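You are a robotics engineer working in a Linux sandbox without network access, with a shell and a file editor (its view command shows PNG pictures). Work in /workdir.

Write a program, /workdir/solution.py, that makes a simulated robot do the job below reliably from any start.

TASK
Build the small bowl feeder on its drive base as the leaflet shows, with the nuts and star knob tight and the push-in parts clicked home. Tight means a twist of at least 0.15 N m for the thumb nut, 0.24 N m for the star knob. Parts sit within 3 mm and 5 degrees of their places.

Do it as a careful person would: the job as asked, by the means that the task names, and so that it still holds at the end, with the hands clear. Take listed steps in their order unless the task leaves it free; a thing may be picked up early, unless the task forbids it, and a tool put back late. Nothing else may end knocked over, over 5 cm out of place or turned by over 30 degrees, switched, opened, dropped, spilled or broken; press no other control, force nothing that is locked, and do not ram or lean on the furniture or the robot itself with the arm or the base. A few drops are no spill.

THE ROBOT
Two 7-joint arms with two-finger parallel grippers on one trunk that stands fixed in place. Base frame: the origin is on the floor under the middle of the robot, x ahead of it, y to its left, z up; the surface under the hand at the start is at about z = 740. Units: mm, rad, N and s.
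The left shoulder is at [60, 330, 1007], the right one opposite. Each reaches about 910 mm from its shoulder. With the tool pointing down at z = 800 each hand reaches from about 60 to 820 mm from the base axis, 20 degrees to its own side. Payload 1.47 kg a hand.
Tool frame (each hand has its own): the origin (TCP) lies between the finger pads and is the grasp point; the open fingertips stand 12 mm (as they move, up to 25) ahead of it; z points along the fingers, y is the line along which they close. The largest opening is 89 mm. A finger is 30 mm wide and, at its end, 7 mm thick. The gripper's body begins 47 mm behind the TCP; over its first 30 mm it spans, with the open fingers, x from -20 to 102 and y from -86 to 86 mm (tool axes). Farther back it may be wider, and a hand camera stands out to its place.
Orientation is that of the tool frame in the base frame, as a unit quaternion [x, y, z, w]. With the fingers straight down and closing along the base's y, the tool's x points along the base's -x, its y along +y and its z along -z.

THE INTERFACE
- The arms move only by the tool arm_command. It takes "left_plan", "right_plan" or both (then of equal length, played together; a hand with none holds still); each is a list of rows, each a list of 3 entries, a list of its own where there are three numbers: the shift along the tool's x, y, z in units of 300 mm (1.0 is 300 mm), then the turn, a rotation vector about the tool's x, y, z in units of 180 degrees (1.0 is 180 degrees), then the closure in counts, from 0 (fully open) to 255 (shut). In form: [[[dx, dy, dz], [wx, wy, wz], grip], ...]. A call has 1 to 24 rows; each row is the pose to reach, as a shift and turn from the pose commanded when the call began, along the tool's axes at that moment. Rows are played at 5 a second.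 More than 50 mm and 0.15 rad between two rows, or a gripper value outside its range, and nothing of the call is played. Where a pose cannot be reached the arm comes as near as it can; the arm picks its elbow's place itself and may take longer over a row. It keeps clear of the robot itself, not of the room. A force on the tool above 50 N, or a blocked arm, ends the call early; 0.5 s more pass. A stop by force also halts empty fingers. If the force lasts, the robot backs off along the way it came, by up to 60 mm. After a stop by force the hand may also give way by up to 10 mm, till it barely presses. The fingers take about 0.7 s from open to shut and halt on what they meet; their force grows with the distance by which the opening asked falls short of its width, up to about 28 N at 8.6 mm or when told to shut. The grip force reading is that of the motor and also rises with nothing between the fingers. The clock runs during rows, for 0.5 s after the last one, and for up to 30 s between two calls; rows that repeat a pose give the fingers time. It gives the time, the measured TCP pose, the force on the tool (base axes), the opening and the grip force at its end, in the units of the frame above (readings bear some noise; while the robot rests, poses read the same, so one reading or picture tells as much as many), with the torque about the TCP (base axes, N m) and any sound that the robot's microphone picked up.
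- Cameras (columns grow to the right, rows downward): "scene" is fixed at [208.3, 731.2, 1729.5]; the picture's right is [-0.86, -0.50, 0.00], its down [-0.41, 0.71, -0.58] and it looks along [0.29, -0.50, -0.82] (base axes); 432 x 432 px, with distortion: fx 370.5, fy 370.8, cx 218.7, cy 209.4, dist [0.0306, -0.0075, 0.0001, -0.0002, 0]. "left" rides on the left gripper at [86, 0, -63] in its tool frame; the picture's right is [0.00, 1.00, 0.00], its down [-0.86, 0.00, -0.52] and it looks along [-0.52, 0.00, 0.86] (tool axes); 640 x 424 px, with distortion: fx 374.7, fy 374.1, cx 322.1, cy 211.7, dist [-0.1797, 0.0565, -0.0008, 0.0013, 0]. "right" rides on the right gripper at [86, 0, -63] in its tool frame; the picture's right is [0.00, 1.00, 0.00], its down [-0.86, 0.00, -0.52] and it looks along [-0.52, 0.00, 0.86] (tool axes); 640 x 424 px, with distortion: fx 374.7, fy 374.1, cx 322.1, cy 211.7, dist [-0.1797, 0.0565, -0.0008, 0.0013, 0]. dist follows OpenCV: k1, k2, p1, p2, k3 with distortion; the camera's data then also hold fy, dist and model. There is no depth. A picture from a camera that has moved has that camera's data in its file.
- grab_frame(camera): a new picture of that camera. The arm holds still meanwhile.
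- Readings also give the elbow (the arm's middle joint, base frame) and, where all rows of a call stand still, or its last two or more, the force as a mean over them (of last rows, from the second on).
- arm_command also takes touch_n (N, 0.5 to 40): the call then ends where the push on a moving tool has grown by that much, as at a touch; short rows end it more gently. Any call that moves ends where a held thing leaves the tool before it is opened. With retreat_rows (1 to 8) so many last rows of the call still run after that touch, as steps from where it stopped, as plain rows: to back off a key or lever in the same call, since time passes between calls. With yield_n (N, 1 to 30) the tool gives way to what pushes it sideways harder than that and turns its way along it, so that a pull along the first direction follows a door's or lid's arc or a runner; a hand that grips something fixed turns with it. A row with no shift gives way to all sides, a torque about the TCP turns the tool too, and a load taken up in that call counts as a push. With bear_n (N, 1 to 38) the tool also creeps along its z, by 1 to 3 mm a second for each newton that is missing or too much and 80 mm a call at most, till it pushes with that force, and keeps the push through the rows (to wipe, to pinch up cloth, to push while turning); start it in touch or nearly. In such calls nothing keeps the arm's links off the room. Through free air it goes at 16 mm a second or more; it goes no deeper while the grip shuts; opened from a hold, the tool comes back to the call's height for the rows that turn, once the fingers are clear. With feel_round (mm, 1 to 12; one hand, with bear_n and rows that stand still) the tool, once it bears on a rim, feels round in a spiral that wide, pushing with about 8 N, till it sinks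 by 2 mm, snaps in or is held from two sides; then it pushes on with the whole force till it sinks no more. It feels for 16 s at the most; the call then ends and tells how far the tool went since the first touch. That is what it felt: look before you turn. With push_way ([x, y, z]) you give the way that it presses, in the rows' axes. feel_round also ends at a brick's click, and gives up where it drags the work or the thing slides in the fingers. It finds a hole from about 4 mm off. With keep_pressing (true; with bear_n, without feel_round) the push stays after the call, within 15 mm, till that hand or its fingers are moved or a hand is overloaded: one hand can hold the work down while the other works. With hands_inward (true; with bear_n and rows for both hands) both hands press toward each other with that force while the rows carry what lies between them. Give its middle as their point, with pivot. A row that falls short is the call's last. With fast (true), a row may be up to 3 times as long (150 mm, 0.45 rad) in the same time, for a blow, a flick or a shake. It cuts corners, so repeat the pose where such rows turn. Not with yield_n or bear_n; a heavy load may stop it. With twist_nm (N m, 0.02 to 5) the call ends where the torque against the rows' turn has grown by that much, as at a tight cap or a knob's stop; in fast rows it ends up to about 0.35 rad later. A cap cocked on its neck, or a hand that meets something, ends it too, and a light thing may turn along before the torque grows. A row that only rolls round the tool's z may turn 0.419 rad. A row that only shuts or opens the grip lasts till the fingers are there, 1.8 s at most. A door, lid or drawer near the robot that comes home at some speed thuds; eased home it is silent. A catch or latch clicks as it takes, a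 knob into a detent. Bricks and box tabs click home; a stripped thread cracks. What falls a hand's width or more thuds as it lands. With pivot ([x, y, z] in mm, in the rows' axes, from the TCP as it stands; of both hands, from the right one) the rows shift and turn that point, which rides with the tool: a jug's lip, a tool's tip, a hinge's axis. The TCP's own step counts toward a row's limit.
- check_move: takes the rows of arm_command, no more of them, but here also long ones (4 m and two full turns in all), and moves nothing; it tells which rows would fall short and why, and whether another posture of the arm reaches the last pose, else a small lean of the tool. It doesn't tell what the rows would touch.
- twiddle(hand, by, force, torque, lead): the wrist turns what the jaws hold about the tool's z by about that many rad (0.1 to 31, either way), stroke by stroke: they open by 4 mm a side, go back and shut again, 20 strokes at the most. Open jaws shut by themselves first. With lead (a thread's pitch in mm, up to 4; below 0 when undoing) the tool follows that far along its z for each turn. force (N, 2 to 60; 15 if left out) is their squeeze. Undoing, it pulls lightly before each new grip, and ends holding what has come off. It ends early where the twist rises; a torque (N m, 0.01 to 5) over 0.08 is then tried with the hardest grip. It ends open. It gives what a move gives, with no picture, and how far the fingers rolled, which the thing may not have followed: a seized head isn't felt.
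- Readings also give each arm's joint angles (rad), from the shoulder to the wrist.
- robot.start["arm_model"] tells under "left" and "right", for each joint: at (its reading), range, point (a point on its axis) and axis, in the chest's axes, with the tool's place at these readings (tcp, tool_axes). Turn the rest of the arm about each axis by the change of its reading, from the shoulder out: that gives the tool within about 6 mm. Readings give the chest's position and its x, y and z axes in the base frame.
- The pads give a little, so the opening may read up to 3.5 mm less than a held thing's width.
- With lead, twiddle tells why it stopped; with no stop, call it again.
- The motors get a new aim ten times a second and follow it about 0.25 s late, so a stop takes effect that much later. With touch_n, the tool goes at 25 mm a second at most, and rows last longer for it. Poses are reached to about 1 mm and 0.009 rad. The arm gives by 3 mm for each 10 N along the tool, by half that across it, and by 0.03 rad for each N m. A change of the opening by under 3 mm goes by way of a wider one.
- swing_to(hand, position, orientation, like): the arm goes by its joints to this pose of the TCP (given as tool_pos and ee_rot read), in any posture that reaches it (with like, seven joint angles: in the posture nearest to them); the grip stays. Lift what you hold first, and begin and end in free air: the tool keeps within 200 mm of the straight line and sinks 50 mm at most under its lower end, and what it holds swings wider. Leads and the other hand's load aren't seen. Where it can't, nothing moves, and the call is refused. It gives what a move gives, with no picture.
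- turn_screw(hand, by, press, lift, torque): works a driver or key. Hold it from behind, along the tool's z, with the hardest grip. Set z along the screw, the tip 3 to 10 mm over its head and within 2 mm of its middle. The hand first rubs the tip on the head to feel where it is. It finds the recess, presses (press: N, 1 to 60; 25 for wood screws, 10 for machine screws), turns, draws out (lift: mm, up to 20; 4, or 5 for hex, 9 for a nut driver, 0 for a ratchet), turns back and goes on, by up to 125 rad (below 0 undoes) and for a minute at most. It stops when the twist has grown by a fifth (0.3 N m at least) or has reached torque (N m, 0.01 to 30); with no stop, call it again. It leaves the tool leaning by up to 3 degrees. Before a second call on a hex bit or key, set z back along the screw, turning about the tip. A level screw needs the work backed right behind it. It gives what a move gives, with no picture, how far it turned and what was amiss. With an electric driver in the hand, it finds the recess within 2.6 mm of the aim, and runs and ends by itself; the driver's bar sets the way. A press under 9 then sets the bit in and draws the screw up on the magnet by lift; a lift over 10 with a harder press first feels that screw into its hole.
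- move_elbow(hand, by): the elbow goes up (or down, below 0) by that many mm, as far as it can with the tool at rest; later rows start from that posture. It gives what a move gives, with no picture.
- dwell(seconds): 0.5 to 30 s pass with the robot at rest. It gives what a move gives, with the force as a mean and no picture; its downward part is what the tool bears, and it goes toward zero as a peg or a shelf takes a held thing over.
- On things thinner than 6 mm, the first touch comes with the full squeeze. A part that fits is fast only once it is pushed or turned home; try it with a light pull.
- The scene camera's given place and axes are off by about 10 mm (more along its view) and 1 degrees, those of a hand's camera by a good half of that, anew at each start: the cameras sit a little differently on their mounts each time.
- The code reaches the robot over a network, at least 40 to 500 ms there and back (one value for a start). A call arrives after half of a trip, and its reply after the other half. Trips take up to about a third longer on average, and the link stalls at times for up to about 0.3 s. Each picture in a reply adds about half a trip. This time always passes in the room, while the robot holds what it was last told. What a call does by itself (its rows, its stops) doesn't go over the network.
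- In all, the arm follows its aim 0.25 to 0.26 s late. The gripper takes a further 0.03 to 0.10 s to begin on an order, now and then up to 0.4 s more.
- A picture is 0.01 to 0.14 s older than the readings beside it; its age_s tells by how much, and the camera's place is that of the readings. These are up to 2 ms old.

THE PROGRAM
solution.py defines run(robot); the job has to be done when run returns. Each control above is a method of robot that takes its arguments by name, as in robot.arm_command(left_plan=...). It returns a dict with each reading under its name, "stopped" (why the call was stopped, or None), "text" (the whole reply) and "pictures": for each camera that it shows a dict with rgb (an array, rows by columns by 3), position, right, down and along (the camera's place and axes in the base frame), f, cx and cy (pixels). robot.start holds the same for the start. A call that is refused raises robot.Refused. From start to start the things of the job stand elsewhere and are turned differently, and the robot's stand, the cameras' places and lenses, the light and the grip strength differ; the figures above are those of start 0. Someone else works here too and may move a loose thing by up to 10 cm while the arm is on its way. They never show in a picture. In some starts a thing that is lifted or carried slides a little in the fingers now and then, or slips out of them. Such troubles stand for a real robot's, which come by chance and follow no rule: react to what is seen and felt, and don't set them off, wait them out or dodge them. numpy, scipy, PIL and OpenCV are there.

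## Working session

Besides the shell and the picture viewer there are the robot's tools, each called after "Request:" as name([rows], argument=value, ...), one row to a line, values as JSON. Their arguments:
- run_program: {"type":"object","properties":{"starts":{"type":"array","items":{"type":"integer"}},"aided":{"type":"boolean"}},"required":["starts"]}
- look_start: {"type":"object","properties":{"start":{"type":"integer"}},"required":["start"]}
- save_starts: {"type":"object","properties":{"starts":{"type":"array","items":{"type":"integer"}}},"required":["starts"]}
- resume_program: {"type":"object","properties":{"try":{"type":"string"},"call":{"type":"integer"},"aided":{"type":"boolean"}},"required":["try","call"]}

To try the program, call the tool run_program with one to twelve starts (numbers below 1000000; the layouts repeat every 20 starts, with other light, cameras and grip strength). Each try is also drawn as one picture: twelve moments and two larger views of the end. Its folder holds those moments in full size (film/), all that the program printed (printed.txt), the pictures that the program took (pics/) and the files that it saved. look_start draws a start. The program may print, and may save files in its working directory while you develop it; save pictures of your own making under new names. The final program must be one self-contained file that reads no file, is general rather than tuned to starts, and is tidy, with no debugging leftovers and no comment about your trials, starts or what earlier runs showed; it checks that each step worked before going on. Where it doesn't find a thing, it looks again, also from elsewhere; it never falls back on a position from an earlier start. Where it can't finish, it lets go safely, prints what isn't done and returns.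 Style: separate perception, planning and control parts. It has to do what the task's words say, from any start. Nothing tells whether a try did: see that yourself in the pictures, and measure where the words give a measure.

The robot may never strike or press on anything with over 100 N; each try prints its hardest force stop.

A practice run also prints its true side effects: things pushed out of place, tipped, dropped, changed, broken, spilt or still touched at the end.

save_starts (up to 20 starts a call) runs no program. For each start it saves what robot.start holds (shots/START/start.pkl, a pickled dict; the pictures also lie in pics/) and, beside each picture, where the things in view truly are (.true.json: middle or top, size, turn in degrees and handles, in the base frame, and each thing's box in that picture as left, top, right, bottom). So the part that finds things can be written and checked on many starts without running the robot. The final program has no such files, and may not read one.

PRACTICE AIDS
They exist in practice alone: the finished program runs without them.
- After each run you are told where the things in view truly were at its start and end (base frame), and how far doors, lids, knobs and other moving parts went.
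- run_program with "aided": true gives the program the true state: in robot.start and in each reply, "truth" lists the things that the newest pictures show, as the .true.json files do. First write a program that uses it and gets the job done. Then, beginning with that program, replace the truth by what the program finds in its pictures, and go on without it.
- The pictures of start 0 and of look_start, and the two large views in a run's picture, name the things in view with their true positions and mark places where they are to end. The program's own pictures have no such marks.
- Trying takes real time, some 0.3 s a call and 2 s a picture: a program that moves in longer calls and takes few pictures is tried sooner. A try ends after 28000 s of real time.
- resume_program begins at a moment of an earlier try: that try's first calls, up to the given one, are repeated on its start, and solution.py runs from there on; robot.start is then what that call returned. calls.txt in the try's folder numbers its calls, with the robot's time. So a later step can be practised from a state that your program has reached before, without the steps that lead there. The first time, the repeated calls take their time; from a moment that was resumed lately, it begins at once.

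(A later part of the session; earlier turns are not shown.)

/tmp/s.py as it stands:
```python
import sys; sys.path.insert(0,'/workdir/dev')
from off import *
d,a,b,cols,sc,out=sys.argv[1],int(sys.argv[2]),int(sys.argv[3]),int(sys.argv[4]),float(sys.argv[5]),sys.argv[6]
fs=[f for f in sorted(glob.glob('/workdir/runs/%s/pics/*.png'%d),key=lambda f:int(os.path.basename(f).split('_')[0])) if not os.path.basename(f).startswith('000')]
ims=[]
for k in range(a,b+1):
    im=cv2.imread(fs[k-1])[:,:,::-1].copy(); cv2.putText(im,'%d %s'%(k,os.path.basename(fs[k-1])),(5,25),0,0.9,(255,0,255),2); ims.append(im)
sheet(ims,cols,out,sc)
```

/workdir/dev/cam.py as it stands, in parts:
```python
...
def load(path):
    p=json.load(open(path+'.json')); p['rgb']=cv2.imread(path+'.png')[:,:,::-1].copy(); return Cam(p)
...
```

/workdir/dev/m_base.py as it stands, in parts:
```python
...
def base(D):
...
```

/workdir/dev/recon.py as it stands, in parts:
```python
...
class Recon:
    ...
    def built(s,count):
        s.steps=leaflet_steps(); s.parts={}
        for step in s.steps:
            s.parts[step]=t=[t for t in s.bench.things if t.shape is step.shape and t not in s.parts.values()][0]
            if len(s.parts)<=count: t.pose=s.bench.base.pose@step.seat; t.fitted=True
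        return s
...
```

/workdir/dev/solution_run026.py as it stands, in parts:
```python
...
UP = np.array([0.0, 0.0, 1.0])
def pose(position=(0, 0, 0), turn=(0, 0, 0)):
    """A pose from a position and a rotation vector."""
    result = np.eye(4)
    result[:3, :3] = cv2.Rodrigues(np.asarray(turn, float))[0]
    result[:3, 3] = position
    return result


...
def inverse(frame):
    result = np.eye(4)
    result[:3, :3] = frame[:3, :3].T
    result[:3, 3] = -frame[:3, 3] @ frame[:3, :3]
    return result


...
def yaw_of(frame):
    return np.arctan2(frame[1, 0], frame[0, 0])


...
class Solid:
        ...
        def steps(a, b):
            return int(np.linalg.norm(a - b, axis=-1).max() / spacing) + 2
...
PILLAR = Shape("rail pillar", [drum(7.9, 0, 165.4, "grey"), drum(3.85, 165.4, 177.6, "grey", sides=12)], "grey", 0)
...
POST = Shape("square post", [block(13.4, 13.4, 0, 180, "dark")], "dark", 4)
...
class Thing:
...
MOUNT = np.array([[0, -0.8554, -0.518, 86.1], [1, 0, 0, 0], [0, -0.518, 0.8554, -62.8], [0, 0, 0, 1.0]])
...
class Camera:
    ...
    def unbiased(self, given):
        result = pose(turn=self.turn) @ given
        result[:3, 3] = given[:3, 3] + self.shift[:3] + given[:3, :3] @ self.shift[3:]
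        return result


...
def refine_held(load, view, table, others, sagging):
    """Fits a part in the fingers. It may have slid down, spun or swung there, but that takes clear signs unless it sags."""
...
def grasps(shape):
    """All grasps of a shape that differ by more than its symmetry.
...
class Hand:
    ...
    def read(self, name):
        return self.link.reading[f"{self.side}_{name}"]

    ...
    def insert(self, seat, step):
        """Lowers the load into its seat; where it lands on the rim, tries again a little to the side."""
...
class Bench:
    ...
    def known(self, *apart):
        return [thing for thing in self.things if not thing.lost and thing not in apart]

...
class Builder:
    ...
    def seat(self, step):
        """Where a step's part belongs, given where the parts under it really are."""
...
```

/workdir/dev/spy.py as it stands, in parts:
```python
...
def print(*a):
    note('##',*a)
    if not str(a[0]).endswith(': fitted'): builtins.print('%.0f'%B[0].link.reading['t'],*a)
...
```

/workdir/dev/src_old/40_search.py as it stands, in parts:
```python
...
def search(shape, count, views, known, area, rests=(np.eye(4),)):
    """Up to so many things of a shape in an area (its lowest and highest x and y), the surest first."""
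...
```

View /tmp/v1.png

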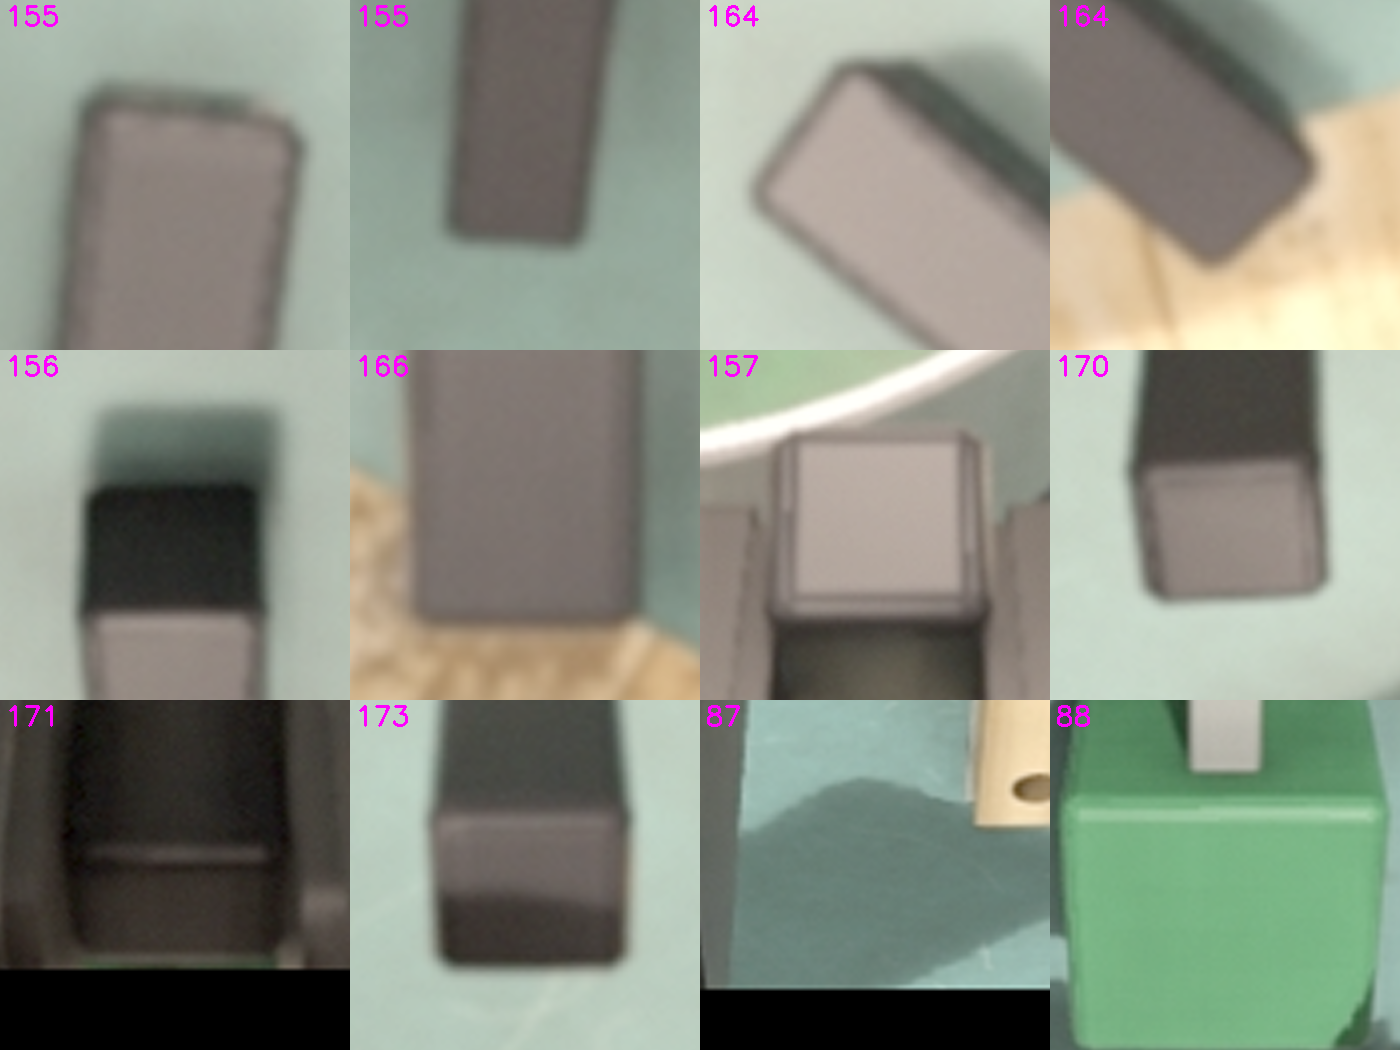

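View /tmp/v2.png

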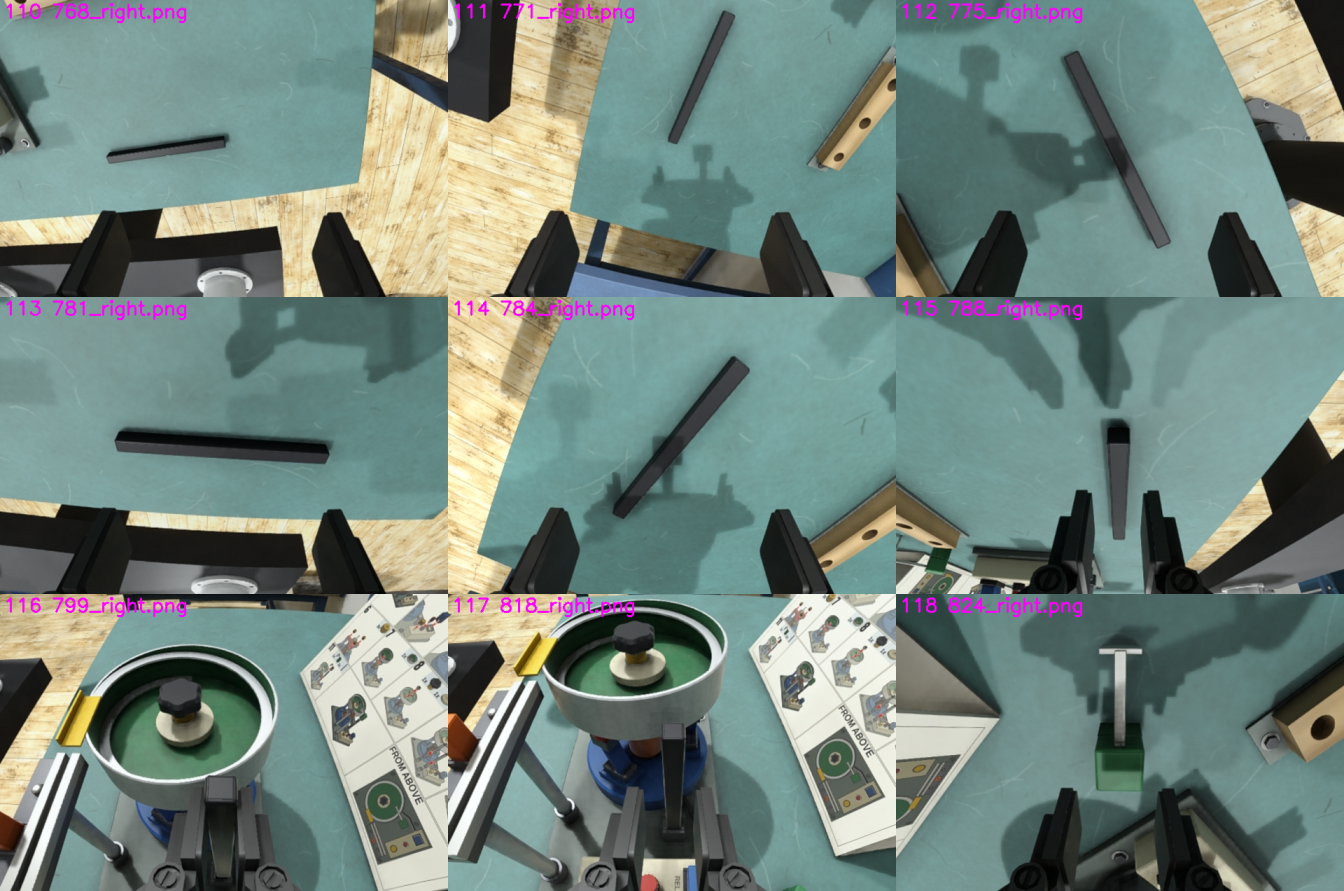

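```bash
cd /workdir; python /tmp/s.py 026_start78 104 109 3 0.7 /tmp/v2.png; cat > /tmp/h.py <<'E'
import sys; sys.path.insert(0,'/workdir/dev')
from recon import *
r=Recon('026_start78').built(18); b=r.bench
step=r.steps[18]; part=r.parts[step]; shape=POST
g=min((g for g in grasps(shape) if g.pose[2,2]<-0.9999),key=lambda g:g.cost)
for k in range(104,110):
    v=r[k,14]; T=v.tool; print(k,T[:3,3].round(1),T[:3,2].round(3),np.degrees(yaw_of(T)).round())
    if k in (106,107):
        seen=refine_held(Thing(shape,inverse(g.pose)),v,b.table,b.known(part),False); print('   foot in tool',seen.pose[:3,3].round(1),'%.2f'%seen.score)
E
OMP_NUM_THREADS=1 python /tmp/h.py
```

```text
104 [ 526.  -300.3  861.8] [ 0.   -0.01 -1.  ] 4.0
105 [ 504.8 -308.   864.5] [-0.14  0.21 -0.97] 124.0
106 [ 523.3 -300.1  815.7] [ 0.12  0.   -0.99] 1.0
   foot in tool [ 28.2  -0.6 171.2] 0.30
107 [ 431.4 -330.1  788.1] [ 0.  0. -1.] -90.0
   foot in tool [ -0.    0.  174.7] 0.19
108 [ 431.7 -329.1  824.8] [ 0. -0. -1.] -90.0
109 [ 373.2 -462.3  995.7] [-0. -0. -1.] -130.0
```

View /tmp/v2.png

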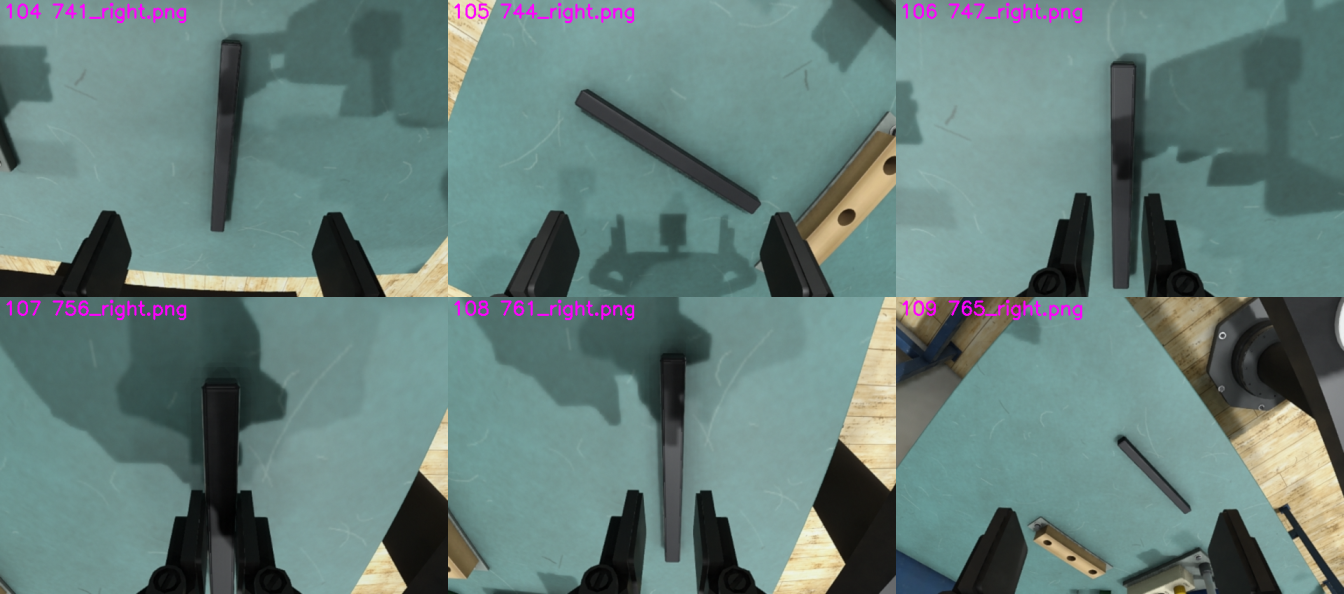

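```bash
cd /workdir; python /tmp/s.py 026_start78 95 100 3 0.7 /tmp/v2.png; sed -i 's/range(104,110)/range(95,101)/; s/(106,107)/(97,98)/' /tmp/h.py; OMP_NUM_THREADS=1 python /tmp/h.py
```

```text
95 [ 483.2   -3.7 1036.3] [-0.01 -0.   -1.  ] 105.0
96 [ 664.1 -317.5  971.9] [-0. -0. -1.] 90.0
97 [616.6   0.4 971.5] [-0. -0. -1.] 90.0
   foot in tool [ -0.    0.  174.7] 0.20
98 [ 433.3 -303.8  947.9] [ 0.  0. -1.] -0.0
   foot in tool [-26.1  -2.5 185.2] 0.25
99 [ 428.4 -301.5  984.1] [-0. -0. -1.] 0.0
100 [ 364.2 -388.8  996.7] [-0.01 -0.   -1.  ] -116.0
```

View /tmp/v2.png

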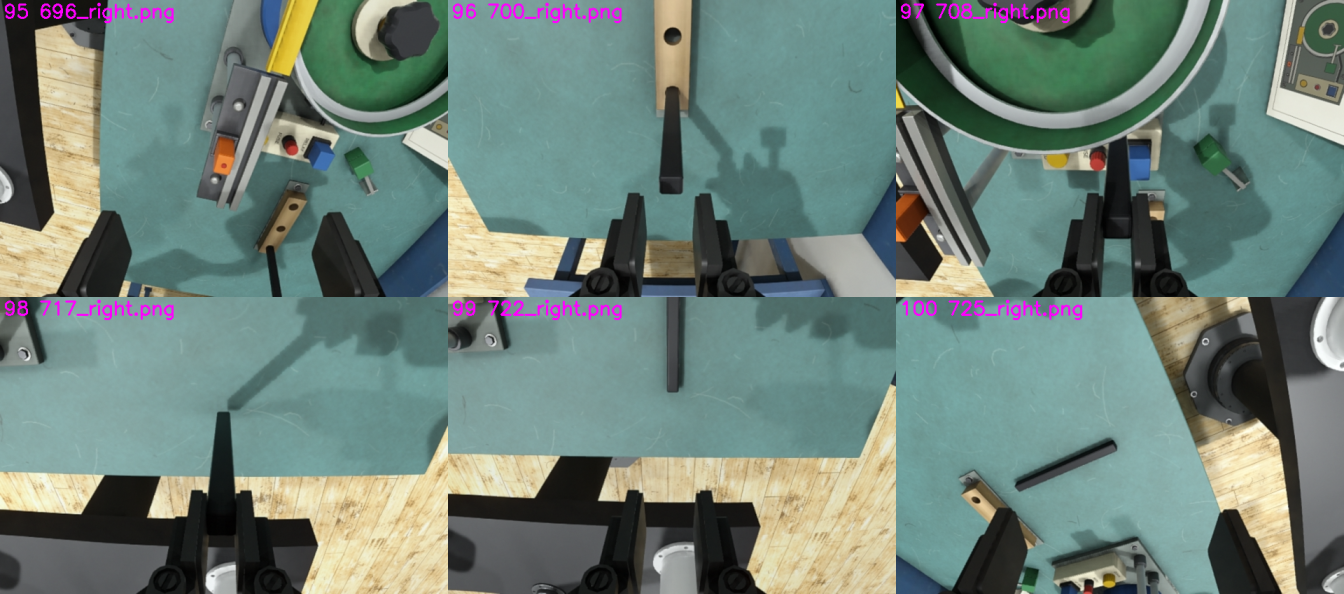

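```bash
cd /workdir; python /tmp/s.py 026_start86 89 104 4 0.55 /tmp/v2.png
```

```text
(no output)
```

View /tmp/v2.png

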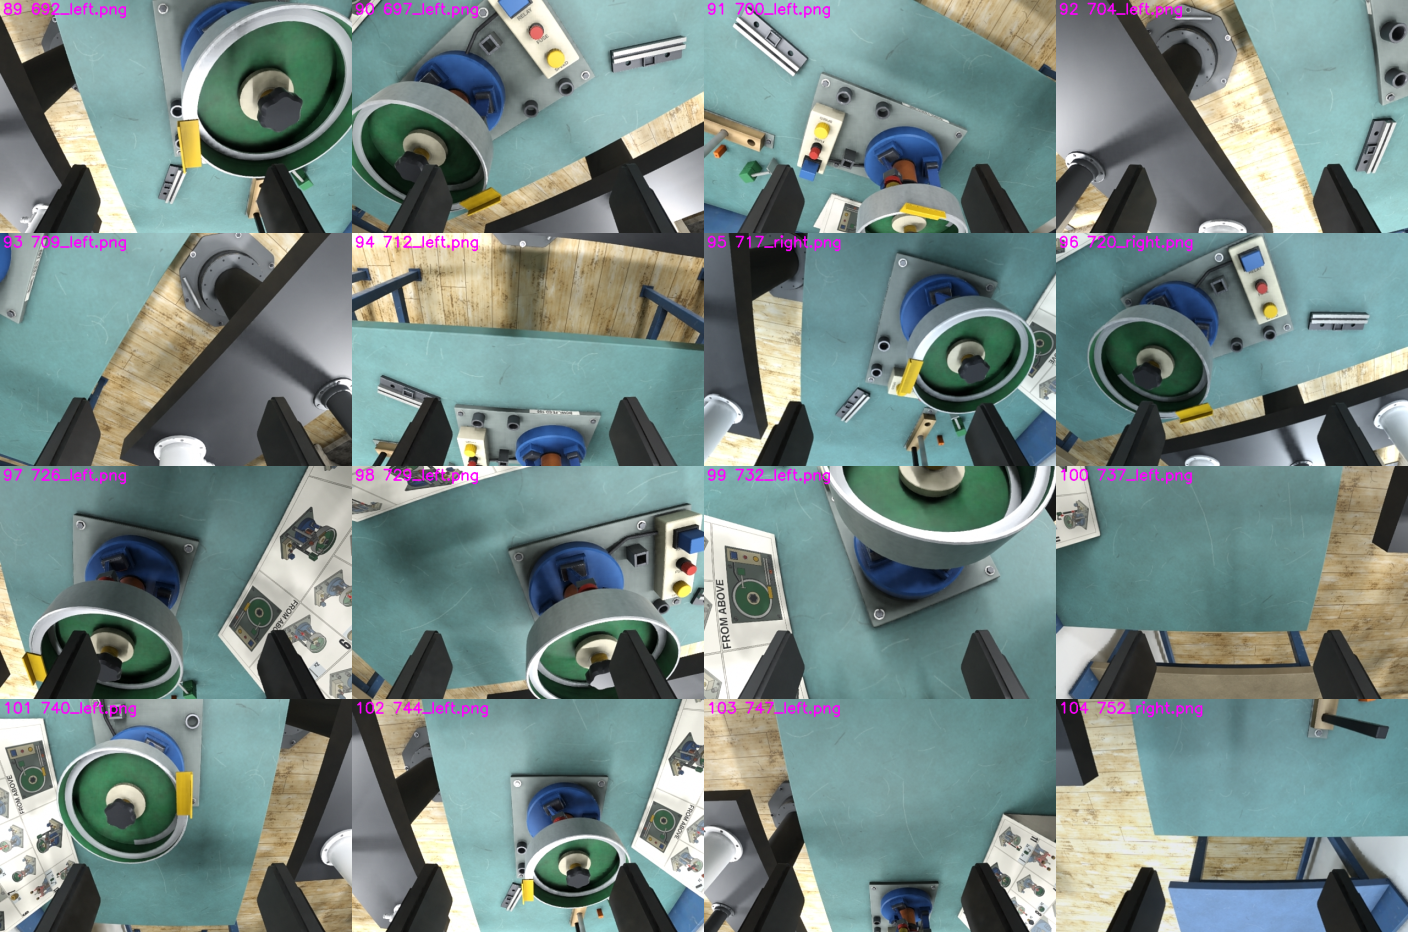

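```bash
cd /workdir; cat dev/spy.py | head -70; ls runs/024_start23; grep -il "press" runs/0[12]*/*.txt | head -20; for r in 025_start74 025_start75 026_start81 026_start64; do echo $r; grep -v fitted runs/$r/printed.txt; done
```

```text
# ---- dev only: logging ----
import pickle, json, time, traceback, builtins
np.set_printoptions(precision=2,suppress=True,linewidth=200)
LOG=open('trace.txt','w'); B=[None]; NP=[0]; META=[]; NC=[0]
def note(*a): builtins.print('%4d %5.0f'%(NC[0],B[0].link.reading['t'] if B[0] else 0),*a,file=LOG,flush=True)
def print(*a):
    note('##',*a)
    if not str(a[0]).endswith(': fitted'): builtins.print('%.0f'%B[0].link.reading['t'],*a)
def wrapm(cls,name,after=None,before=None):
    f=getattr(cls,name) if cls else globals()[name]
    def g(*a,**k):
        if before: before(*a,**k)
        r=f(*a,**k)
        if after: after(r,*a,**k)
        return r
    setattr(cls,name,g) if cls else globals().__setitem__(name,g)
def st(): 
    b=B[0].bench; return dict(table=b.table,things=[(t.shape.name,t.pose.copy(),t.fitted,t.lost) for t in b.things],offs={h.side:h.camera.offset for h in b.hands})
def pz(T): return '%s tilt %.0f yaw %.0f'%((T[:3,3]-[0,0,740]).round(1),np.degrees(np.arccos(T[2,2].clip(-1,1))),np.degrees(yaw_of(T)))
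def _call(r,s,c,**a):
    NC[0]+=1
    if r.get('heard') or (r.get('stopped') and 'as much as' not in r['stopped']) or c=='twiddle': note('   call',c,r.get('heard'),(r.get('stopped') or '')[:90],r.get('fingers rolled',''))
    if 'short' in r['text']: note('   TEXT',[l for l in r['text'].split('\n') if 'short' in l])
wrapm(Link,'call',_call)
def _look(v,h):
    NC[0]+=1; NP[0]+=1; META.append(dict(hand=h.side,tool=h.tool,opening=h.opening,load=h.load and (h.load.shape.name,h.load.pose),call=NC[0],truth=TRUTH[0],**st())); pickle.dump(META,open('meta.pkl','wb'))
wrapm(Hand,'look',_look)
wrapm(Builder,'__init__',lambda r,s,robot:B.__setitem__(0,s))
wrapm(Bench,'survey',lambda r,s:note('survey',s.table.ravel(),' '.join('%s %.2f%s'%(t.shape.name.split()[-1],t.score,' LOST'*bool(t.lost)) for t in s.things),pz(s.base.pose)))
wrapm(Bench,'confirm',lambda r,s,p,h:note('  confirm',p.shape.name,'pic',NP[0],(p.middle-place(inverse(r),p.middle)).round(1),'%.2f'%FIRST[0]))
wrapm(None,'reversed_fit',None,lambda t,v,o:FIRST.__setitem__(0,t.score)); FIRST=[0]
wrapm(Bench,'relocate',lambda r,s,p:(note('  relocated',p.shape.name,pz(p.pose),'pic',NP[0],'LOST'*bool(p.lost)),builtins.print('   found',pz(p.pose),'LOST'*bool(p.lost))),lambda s,p:note('  relocate',p.shape.name,'pic',NP[0]+1,pz(p.pose)))
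LAST=[None]; wrapm(None,'refine',lambda r,*a,**k:LAST.__setitem__(0,r))
wrapm(Search,'identify',lambda r,s,shape,spot,standing,*a:standing or note('    identify',shape.name,pz(r.pose),'%.2f'%r.score))
wrapm(None,'refine_held',lambda r,l,v,tb,o,sag:note('  held pic',NP[0],(r.middle-l.middle).round(1),np.degrees(rotation_vector(r.pose@inverse(l.pose))).round(1),'%.2f'%r.score,int(r.seen)))
wrapm(None,'refine_seated',lambda r,t,v,o:note('    seated',t.shape.name,'pic',NP[0],(r.middle-t.middle).round(1),'%.2f'%r.score,int(r.seen)))
wrapm(None,'refine_placed',lambda r,t,v,o,seat,sp:note('    placed pic',NP[0],len(v),(r.pose-seat)[:3,3].round(1),'(%.1f) %.2f'%(t.pose[2,3]-seat[2,3],r.score)))
wrapm(None,'refine_askew',lambda r,t,v,o:note('    askew',(r.middle-t.middle).round(1),'%.1f deg %.2f'%(np.degrees(r.deviation(t.pose)[1]),r.score)))
def _check(r,s,things,views,spot):
    out=[]
    for t in s.things:
        if t.shape in PINCHES and np.hypot(*(t.middle-spot)[:2])<220:
            q=_refine(t,best_views(views,t,3),s.known(t),np.array([1,1,1,0,0,.02]),doubts=(2,1)); out.append('%s %.2f/%d%s'%(t.shape.name.split()[-1],q.score,q.seen,'!'*bool(t.lost)))
    note('  check',' '.join(out))
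_refine=refine; wrapm(Bench,'check_parts',_check)
SET=[]; wrapm(Hand,'settle',lambda r,h,g:SET.append((distance(h.tool,g),np.linalg.norm(rotation_vector(inverse(h.tool)@g)),NC[0]-SET0[0])),lambda *a:SET0.__setitem__(0,NC[0])); SET0=[0]
def lean(T): return round(np.degrees(np.arccos(-T[2,2].clip(-1,1)))*np.sign(-T[2,0] or 1))
wrapm(Builder,'pick_up',lambda r,s,p,pl:note('  gripped',s.hands[pl.arm].opening),lambda s,p,pl:note('pick',p.shape.name,pz(p.pose),s.hands[pl.arm].side,'cost %.1f grip %.1f lean %d -> %d'%(pl.cost,pl.grasp.cost,lean(pl.pick),lean(pl.goal)),'to',pz(pl.goal@inverse(pl.grasp.pose))))
GOAL=[None]
def _feel(r,h,goal,force,step):
    if GOAL[0] is not None: note('    feel',force,(h.tool-GOAL[0])[:3,3].round(1),'F',h.read('ft_force'),'w',h.opening,'latched'*h.link.latched)
wrapm(Hand,'feel',_feel)
wrapm(Hand,'insert',lambda *a:GOAL.__setitem__(0,None),lambda h,seat,step:GOAL.__setitem__(0,seat@inverse(h.load.pose)))
wrapm(Builder,'try_seat',lambda *a:GOAL.__setitem__(0,None))
wrapm(Hand,'press',lambda *a:GOAL.__setitem__(0,None),lambda h,goal:GOAL.__setitem__(0,goal))
wrapm(Builder,'inspect',lambda r,s,step,p,h:note('  inspect',(inverse(s.bench.base.pose@step.seat)@p.pose)[:3,3].round(1),'angle %.1f'%np.degrees(p.deviation(s.bench.base.pose@step.seat)[1]),'lost'*bool(p.lost),s.progress(step,p),'latched'*s.link.latched))
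wrapm(Builder,'set_down',lambda r,s,step,p,*a:note('  set down',pz(p.pose),'%.2f'%LAST[0].score,'lost'*bool(p.lost)))
TRUTH=[None]
class Proxy:
    def __init__(s,r): s.r=r
    def __getattr__(s,n): return getattr(s.r,n)
    def grab_frame(s,**k):
        r=s.r.grab_frame(**k); TRUTH[0]=r.get('truth'); return r
_run=run
def run(robot):
    t0=time.time()
    try: _run(Proxy(robot))
    except Exception: note(traceback.format_exc()); builtins.print(traceback.format_exc()[-700:])
    note('settle',np.percentile(SET,[25,50,75,95],axis=0).T.round(4).tolist() if SET else '')
    builtins.print('calls',NC[0],'pics',NP[0],'real %.0f cpu %.0f'%(time.time()-t0,time.process_time()))
calls.txt
film.png
meta.pkl
printed.txt
solution.py
trace.txt
025_start74
The feeder is built.
025_start75
The feeder is built.
026_start81
feeder bowl: the fingers met something on their way in; trying again
The feeder is built.
026_start64
The feeder is built.
```

```bash
cd /workdir; cat > /tmp/i.py <<'E'
import glob,re,numpy as np,collections
C=collections.Counter(); H=[]
for f in sorted(glob.glob('/workdir/runs/02*/trace.txt')):
    T=open(f).read()
    for blk in re.split(r'\n(?= *\d+ +\d+ pick )',T):
        m=re.match(r' *\d+ +\d+ pick (rail pillar|square post)',blk)
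        if m:
            fs=re.findall(r'feel (\S+) .*?(latched)?$',blk,re.M)
            C[m[1],' '.join(a+'L'*bool(b) for a,b in fs)[:60]]+=1
            h=re.search(r'held pic (.*)',blk)
            if h and not re.search(r'\[ ?-?0\. +-?0\. +-?0\.\] \[',h[1]): print(f[14:26],m[1],h[1], ' '.join(a+'L'*bool(b) for a,b in fs)[:40])
for k,v in sorted(C.items()): print(k,v)
E
python /tmp/i.py; grep -h -A8 "pick rail pillar" runs/024_start23/trace.txt | cut -c1-170 | head -20;  grep -h -A8 "pick square" runs/024_start2[34]/trace.txt | cut -c1-170
```

```text
022_start38/ square post 105 [-4.8  0.  -0.1] [-0.  -3.2  0.1] 0.43 513 3 3 3 3 3 3 3 3 3 3 3 3 3 3 3 3 3 3 3 3 
022_start50/ rail pillar 102 [-13.9   2.2  14.7] [-1.5 -4.2  0.2] 0.31 477 3 3 8 12 3 8 12 3 8 12 3 8 12 16 20 26 3
022_start50/ rail pillar 112 [-1.6  0.2  0.5] [-0.4 -0.3  0. ] 0.54 501 3 3 8L
023_start57/ square post 93 [-0.   0.   3.3] [-0.  0. -0.] 0.47 350 3 3 8
024_start26/ square post 91 [-4.4 -0.4  0.6] [ 0.3 -3.  -0.4] 0.48 734 3 3 5 5 3 5 5 3 8
024_start26/ square post 106 [-13.9  -0.4   5.9] [ 0.3 -9.4  0.1] 0.45 463 3 3 8 12 16 20 26
024_start26/ square post 117 [7.7 0.1 4.2] [-0.2 -0.7 -0.2] 0.51 318 3 3 8 12 16 20 26
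024_start26/ square post 130 [-1.2  0.   2. ] [-0.  0.  0.] 0.61 336 
024_start26/ square post 139 [-4.4  0.3  2.6] [ 0.2 -0.8 -0.2] 0.41 549 3 3 8
('rail pillar', '') 5
('rail pillar', '3 3 8 12 3 8 12 3 8 12 3 8 12 16 20 26 3') 1
('rail pillar', '3 3 8L') 30
('rail pillar', '3 3 8L 8L') 5
('rail pillar', '3 3L 8L') 51
('square post', '') 5
('square post', '3 3 3 3 3 3 3 3 3 3 3 3 3 3 3 3 3 3 3 3 3') 1
('square post', '3 3 3 3 8') 2
('square post', '3 3 5 5 3 5 5 3 8') 1
('square post', '3 3 5 8') 1
('square post', '3 3 8') 41
('square post', '3 3 8 12 16 20 26') 2
 487  1677 pick rail pillar [ 615.2 -150.     4. ] tilt 0 yaw -0 right cost 0.0 grip 0.0 lean 0 -> 0 to [438.5  70.1  12. ] tilt 0 yaw -135
 491  1690   confirm rail pillar pic 72 [ 0.1 -0.2  0. ] 0.61
 496  1700   gripped 15.8
 499  1706   held pic 73 [0. 0. 0.] [ 0.  0. -0.] 0.25 524
 500  1710     feel 3 [-0.3  0.1 22.9] F [-0.5, -0.1, -0.4] w 15.8 
 502  1715     feel 3 [-0.2 -0.3  1.2] F [0.3, -0.1, 0.0] w 15.8 
 503  1717    call arm_command snap stopped in row 4 (right hand): the force on the tool changed by as much as was asked; the  
 503  1717     feel 8 [0.3 0.4 0.2] F [0.5, -0.2, -1.5] w 15.8 latched
 507  1721     seated rail pillar pic 74 [ 0.1  0.  -0. ] 0.53 323
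--
 514  1736 pick rail pillar [ 615. -210.    4.] tilt 0 yaw -0 right cost 0.0 grip 0.0 lean 0 -> 0 to [438.5   0.1  12. ] tilt 0 yaw 105
 518  1751   confirm rail pillar pic 77 [ 0.  -0.5  0. ] 0.73
 523  1761   gripped 16.3
 526  1768   held pic 78 [-0.  0.  0.] [ 0.  0. -0.] 0.35 675
 526  1768     seated rail pillar pic 78 [ 0.  -0.2 -0. ] 0.70 79
 527  1771     feel 3 [-0.3  0.5 22. ] F [0.4, -0.4, -1.2] w 16.3 
 531  1778    call arm_command snap stopped in row 11 (right hand): the force on the tool changed by as much as was asked; the 
 531  1778     feel 3 [ 0.1 -0.3 -0. ] F [-0.1, 0.0, -2.2] w 16.3 latched
 532  1780     feel 8 [ 0.2 -0.2 -0. ] F [-1.2, -3.0, 5.1] w 16.3 latched
 601  1924 pick square post [ 614.9 -270.     4. ] tilt 0 yaw -0 right cost 0.1 grip 0.0 lean 0 -> 0 to [565.1  50.1  12. ] tilt 0 yaw -90
 604  1934   confirm square post pic 90 [ 0.1  0.5 -0. ] 0.77
 609  1944   gripped 14.2
 613  1952   held pic 91 [-0. -0.  0.] [ 0. -0. -0.] 0.44 328
 614  1956     feel 3 [ 0.3  0.8 33.6] F [0.5, -0.1, -0.6] w 14.2 
 618  1964     feel 3 [-0.4 -0.4 -0.1] F [0.3, 0.1, -0.1] w 14.2 
 619  1966     feel 8 [0.4 0.4 0.1] F [-2.0, 0.0, 5.4] w 14.2 
 623  1970     seated square post pic 92 [ 0.3  0.4 -0. ] 0.67 209
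 623  1970     placed pic 92 1 [ 0.2  0.1 -0. ] (0.1) 0.67
--
 629  1710 pick square post [ 615.1 -419.8    4. ] tilt 0 yaw 0 right cost 0.1 grip 0.0 lean 0 -> 0 to [565.  -99.9  12. ] tilt 0 yaw -90
 632  1719   confirm square post pic 95 [-0.2 -0.  -0. ] 0.77
 637  1726   gripped 13.8
 641  1734   held pic 96 [-0. -0.  0.] [0. 0. 0.] 0.50 343
 642  1737     feel 3 [ 0.6 -0.1 33.7] F [0.9, -0.2, -0.6] w 13.8 
 646  1743     feel 3 [-0.3  0.2 -0.2] F [0.3, -0.2, 0.3] w 13.8 
 647  1744     feel 8 [ 0.1  0.5 -0.2] F [-0.5, -1.0, 4.3] w 13.8 
 652  1749     seated square post pic 97 [-0.2  0.2 -0. ] 0.69 214
 652  1749     placed pic 97 1 [-0.1  0.1 -0. ] (-0.2) 0.69
```

```bash
cd /workdir; cat > dev/tall.py <<'E'
import sys; sys.path.insert(0,'/workdir/dev')
from recon import *
def upright_grasp(shape): return min((g for g in grasps(shape) if g.pose[2,2]<-0.9999),key=lambda g:g.cost)
def cases(name):
    out=[]
    r0=Recon(name)
    for n,shape,w in ((14,PILLAR,16),(15,PILLAR,16),(18,POST,14)):
        r=Recon(name).built(n); step=r.steps[n]; seat=r.bench.base.pose@step.seat; g=upright_grasp(shape)
        want=(seat@g.pose)[:3,3]+(step.entry+14)*UP
        for k in range(60,len(r.fs)+1):
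            p=json.load(open(r.fs[k-1]+'.json')); c=r.cams[r.fs[k-1].split('_')[-1]]
            T=c.unbiased(pose(p['position'],Rotation.from_matrix(np.transpose([p['right'],p['down'],p['along']])).as_rotvec()))@inverse(MOUNT)
            if np.hypot(*(T[:2,3]-want[:2]))<6 and abs(T[2,3]-want[2])<5 and T[2,2]<-0.99:
                out.append((name,n,k)); break
    return out
def load_case(name,n,k):
    r=Recon(name).built(n); step=r.steps[n]; shape=step.shape; g=upright_grasp(shape)
    return Thing(shape,inverse(g.pose)),r[k,g.pinch.width],r.bench.table,r.bench.known(r.parts[step])
if __name__=='__main__':
    from multiprocessing import Pool
    cv2.setNumThreads(1)
    with Pool(2) as p: C=sum(p.map(cases,[os.path.basename(d) for d in sorted(glob.glob('/workdir/runs/02[56]_*'))],1),[])
    pickle.dump(C,open('/tmp/tall.pkl','wb')); print(len(C))
E
time OMP_NUM_THREADS=1 python dev/tall.py
```

```text
67
real	4m43.315s
user	8m50.357s
sys	0m7.324s
```

```bash
cd /workdir; cat src/30_views.py; grep -n "def hides" -A14 src/10_solids.py; grep -n "14" src/85_builder.py
```

```text
# ======================================================================================
# Perception
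# ======================================================================================

MOUNT = np.array([[0, -0.8554, -0.518, 86.1], [1, 0, 0, 0], [0, -0.518, 0.8554, -62.8], [0, 0, 0, 1.0]])

# Hue (degrees), saturation and brightness (0 to 1), each from and to.
COLOURS = {
    "table": (154, 188, 0.145, 0.52, 0.08, 2),
    "yellow": (37, 70, 0.29, 2, 0.12, 2),
    "brass": (34, 75, 0.13, 2, 0.06, 2),
    "orange": (13, 36, 0.45, 2, 0.08, 2),
    "red": (-20, 13, 0.30, 2, 0.10, 2),
    "blue": (200, 236, 0.34, 2, 0.06, 2),
    "green": (112, 151, 0.27, 2, 0.06, 2),
    "cream": (25, 100, -1, 0.29, 0.36, 2),
    "wood": (27, 48, 0.17, 0.60, 0.14, 2),
    "dark": (-99, 399, -1, 0.30, -1, 0.42),
    "grey": (-99, 399, -1, 0.16, 0.18, 2),
    "metal": (-99, 399, -1, 0.25, -1, 2),
}
INKS = [*COLOURS, "hole", "any"]
TABLE_RGB = np.array([116.0, 150.0, 144.0])     # as a camera without a colour cast shows it


def classify(rgb):
    """How well each pixel fits each of the colours, from 0 to 1."""
    def band(values, low, high, softness):
        return np.clip(np.minimum(values - low, high - values) / softness + 0.5, 0, 1)

    hue, saturation, brightness = cv2.split(cv2.cvtColor(rgb / 255, cv2.COLOR_RGB2HSV))
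    hue, pale = np.where(hue > 300, hue - 360, hue), band(saturation, -1, 0.04, 0.04)
    fits = np.array([np.maximum(band(hue, h0, h1, 6), pale) * band(saturation, s0, s1, 0.06) * band(brightness, b0, b1, 0.08)
                     for h0, h1, s0, s1, b0, b1 in COLOURS.values()])
    fits[1:] *= 1 - fits[0]
    return fits


class Camera:
    """A hand's camera: how it really sits on its mount, how its data differ from the arm's readings, and its colour cast."""

    def __init__(self):
        self.offset, self.casts = np.eye(4), []
        self.differences, self.shift, self.turn = [], np.zeros(6), np.zeros(3)

    def balanced(self, rgb):
        """A picture without the cast, which is learnt from the table's colour in the first few pictures."""
        if len(self.casts) < 6:
            casts = np.log(rgb[::4, ::4].reshape(-1, 3).clip(1) / TABLE_RGB)
            tints, tint = casts - casts.mean(1, keepdims=True), np.zeros(3)
            for spread in (0.2, 0.15, 0.1, 0.07, 0.06):
                table = np.linalg.norm(tints - tint, axis=1) < spread
                tint = np.median(tints[table], 0) if table.any() else tint
            if table.mean() > 0.1:
                self.casts.append(np.median(casts[table], 0))
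        return np.float32(rgb / np.exp(np.median(self.casts or [0.0], 0))).clip(0, 255)

    def compare(self, given, tool):
        """Learns how its data differ from the readings: by a shift in the room, a shift on the hand and a turn."""
        expected = tool @ MOUNT
        self.differences.append((np.c_[np.eye(3), given[:3, :3]], expected[:3, 3] - given[:3, 3], rotation_vector(expected @ inverse(given))))
        slopes, shifts, turns = zip(*self.differences)
        self.shift = np.linalg.lstsq(np.vstack([*slopes, 0.15 * np.eye(6)]), np.r_[np.ravel(shifts), np.zeros(6)])[0]
        self.turn = np.mean(turns, 0)

    def unbiased(self, given):
        result = pose(turn=self.turn) @ given
        result[:3, 3] = given[:3, 3] + self.shift[:3] + given[:3, :3] @ self.shift[3:]
        return result


class View:
    """A picture from a hand's camera, taken with the tool at rest at a pose."""

    def __init__(self, picture, camera, tool, opening):
        axes = np.transpose([picture["right"], picture["down"], picture["along"]])
        self.camera, self.given = camera, pose(picture["position"], Rotation.from_matrix(axes).as_rotvec())
        camera.compare(self.given, tool)
        self.fingers = Thing(finger_shape(opening), tool)
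        self.focal = np.array([picture["f"], picture.get("fy", picture["f"])])
        self.centre = np.array([picture["cx"], picture["cy"]])
        self.distortion = picture.get("dist", [0.0] * 5)
        self.rgb = camera.balanced(cv2.GaussianBlur(np.asarray(picture["rgb"], np.float32), (0, 0), 0.6))
        self.size = np.array(self.rgb.shape[1::-1])

    @property
    def frame(self):
        return self.camera.unbiased(self.given) @ self.camera.offset

    @property
    def tool(self):
        return self.camera.unbiased(self.given) @ inverse(MOUNT)

    @property
    def eye(self):
        return self.frame[:3, 3]

    def project(self, points):
        local = place(inverse(self.frame), points)
        x, y = np.moveaxis(local[..., :2] / np.maximum(local[..., 2:], 1.0), -1, 0)
        k1, k2, p1, p2, k3 = self.distortion
        r2 = x * x + y * y
        scale = 1 + r2 * (k1 + r2 * (k2 + r2 * k3)) + 2 * (p1 * y + p2 * x)
        return np.stack([x * scale + p2 * r2, y * scale + p1 * r2], -1) * self.focal + self.centre

    def inside(self, pixels, margin=0.0):
        return ((pixels > margin) & (pixels < self.size - 1 - margin)).all(-1)


class Sketch:
    """A picture's colours, freed of distortion, beside a drawing of what is known to be in it."""
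    FOCAL, MIDDLE = 340.0, np.array([360, 232])
    STAND = 250.0           # how far the dark top of the robot's stand is free of the arms; it is level with the table
    RAYS = np.dstack([*np.meshgrid((np.arange(720) - 360) / FOCAL, (np.arange(464) - 232) / FOCAL), np.ones((464, 720))])

    def __init__(self, view, table, known):
        self.eye, self.into = view.eye, inverse(view.frame)
        rays = self.RAYS @ self.into[:3, :3]
        pixels = view.project(self.eye + 100 * rays).astype(np.float32)
        self.fits = np.uint8(255 * classify(cv2.remap(view.rgb, pixels, None, cv2.INTER_LINEAR)))
        self.depth = (self.eye[2] - TABLE_Z) / np.maximum(-rays[..., 2], 1e-3)
        ground = self.eye[:2] + rays[..., :2] * self.depth[..., None]
        on_table = ((ground > table[0] + 6) & (ground < table[1] - 6)).all(-1)
        on_stand = (ground[..., 0] < table[0, 0] + 6) & (np.abs(ground[..., :2]) < self.STAND).all(-1)
        bare, grey, dark = self.fits[[INKS.index(colour) for colour in ("table", "grey", "dark")]] / 255
        self.novelty = np.float32(on_table * (1 - bare) + on_stand * grey * (1 - dark))
        self.depth[~view.inside(pixels)] = 0
        self.depth[[0, -1]] = self.depth[:, [0, -1]] = 0
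        for thing in [view.fingers, *known]:
            self.draw(thing)

    def draw(self, thing):
        """Enters a thing's depth, and how far the picture's colours differ from its own."""
        corners, starts, normals, colours = thing.shape.faces
        frame = self.into @ thing.pose
        corners, normals = place(frame, corners), normals @ frame[:3, :3].T
        offsets = (normals * corners[starts[:-1]]).sum(1)
        pixels = (corners[:, :2] / corners[:, 2:].clip(5) * self.FOCAL + self.MIDDLE).clip(-9999, 9999)
        lows = np.minimum.reduceat(pixels, starts[:-1]).clip(0, 2 * self.MIDDLE).astype(int)
        highs = (np.maximum.reduceat(pixels, starts[:-1]) + 2).clip(0, 2 * self.MIDDLE).astype(int)
        for k in np.flatnonzero((offsets < -1) & (highs > lows).all(1)):
            window, ink = np.s_[lows[k, 1]:highs[k, 1], lows[k, 0]:highs[k, 0]], INKS.index(colours[k])
            outline = np.int32(16 * (pixels[starts[k]:starts[k + 1]] - lows[k]))
            depth = offsets[k] / np.minimum(self.RAYS[window] @ normals[k], -1e-3)
            front = (cv2.fillPoly(np.zeros(depth.shape, np.uint8), [outline], 1, shift=4) > 0) & (depth < self.depth[window] + 0.1)
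            self.depth[window][front] = depth[front]
            differs = 1 - self.fits[ink][window][front] / 255 if ink < len(COLOURS) else 0.4
            self.novelty[window][front] = differs * thing.shape.plain

    def cells(self, local):
        """The pixel of each point, given in the camera's frame, and whether nothing known hides it."""
        x, y, z = np.moveaxis(local, -1, 0)
        scale = self.FOCAL / z.clip(5)
        column, row = ((along * scale + (middle + 0.5)).clip(0, 2 * middle - 1).astype(np.int32)
                       for along, middle in zip((x, y), self.MIDDLE.tolist()))
        cells = row * self.depth.shape[1] + column
        return cells, (z > 20) & (z < self.depth.take(cells) + 3)

    def evidence(self, cells, inks, firmness):
        """Above 0 where a colour shows that nothing known explains, below 0 where it does not show."""
        fit = self.fits.take(inks * self.depth.size + cells) / np.float32(255)
        return fit * self.novelty.take(cells) - (1 - fit) * firmness
43:    def hides(self, points, eye):
44-        """Whether the body lies between each point and the eye."""
45-        outside = points @ self.normals.T - self.offsets + 0.25
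46-        growth = (eye - points) @ self.normals.T
47-        crossing = -outside / np.where(np.abs(growth) < 1e-9, 1e-9, growth)
48-        enters = np.where(growth < 0, crossing, 0).max(1)
49-        leaves = np.where(growth >= 0, crossing, 1).min(1)
50-        return enters < leaves
51-
52-    def skin(self, spacing):
53-        """Points spread over the sides and the top."""
54-        def steps(a, b):
55-            return int(np.linalg.norm(a - b, axis=-1).max() / spacing) + 2
56-        rings = np.stack([self.foot, self.head])
57-        after = np.roll(rings, -1, 1)
--
68:    def hides(self, points, eye):
69-        inner, z = np.hypot(*self.holes[0][0, :2]), self.head[0, 2]
70-        at_rim = points + (eye - points) * ((z - points[:, 2]) / (eye[2] - points[:, 2]))[:, None]
71-        looks_in = (np.hypot(*at_rim[:, :2].T) <= inner) & (np.hypot(*points[:, :2].T) < inner + 3)
72-        return super().hides(points, eye) & ~looks_in
73-
74-
75-class Lobed(Solid):
76-    """A body with a wavy outline, which hides what its round core hides."""
77-
78-    @cached_property
79-    def core(self):
80-        (r0, z0), (r1, z1) = ((np.hypot(*ring[:, :2].T).min(), ring[0, 2]) for ring in (self.foot, self.head))
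81-        return drum(r0, z0, z1, self.colour, top=r1)
82-
83:    def hides(self, points, eye):
84-        return self.core.hides(points, eye)
85-
86-
87-def block(length, width, z0, z1, colour, x=0.0, y=0.0, holes=()):
88-    return Solid(oblong(length, width, z0, x, y), oblong(length, width, z1, x, y), colour, holes=holes)
89-
90-
91-def drum(radius, z0, z1, colour, x=0.0, y=0.0, top=None, bore=None, foot_bore=None, sides=24):
92-    holes = [circle(size, z, x, y, sides) for size, z in ((bore, z1), (foot_bore, z0)) if size]
93-    return Solid(circle(radius, z0, x, y, sides), circle(top or radius, z1, x, y, sides), colour, True, holes)
94-
95-
96-def socket(length, width, wall, z0, z1, colour, x=0.0, y=0.0):
97-    """Four walls round a pocket of the given size."""
3:    ROUNDS = 14             # for any one step
130:            plan = limit and self.workable(part, plans(part, seat), step.rise if to_seat else 14, limit)
152:                plan = self.workable(other, self.planner(other).to_table(other, self.seat(step), clear_of=part), 14)
228:            plan = self.workable(part, self.planner(part).to_table(replace(part), self.seat(step), (hand, grasp)), 14)
231:        self.carry(part, plan, 14, False)
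```

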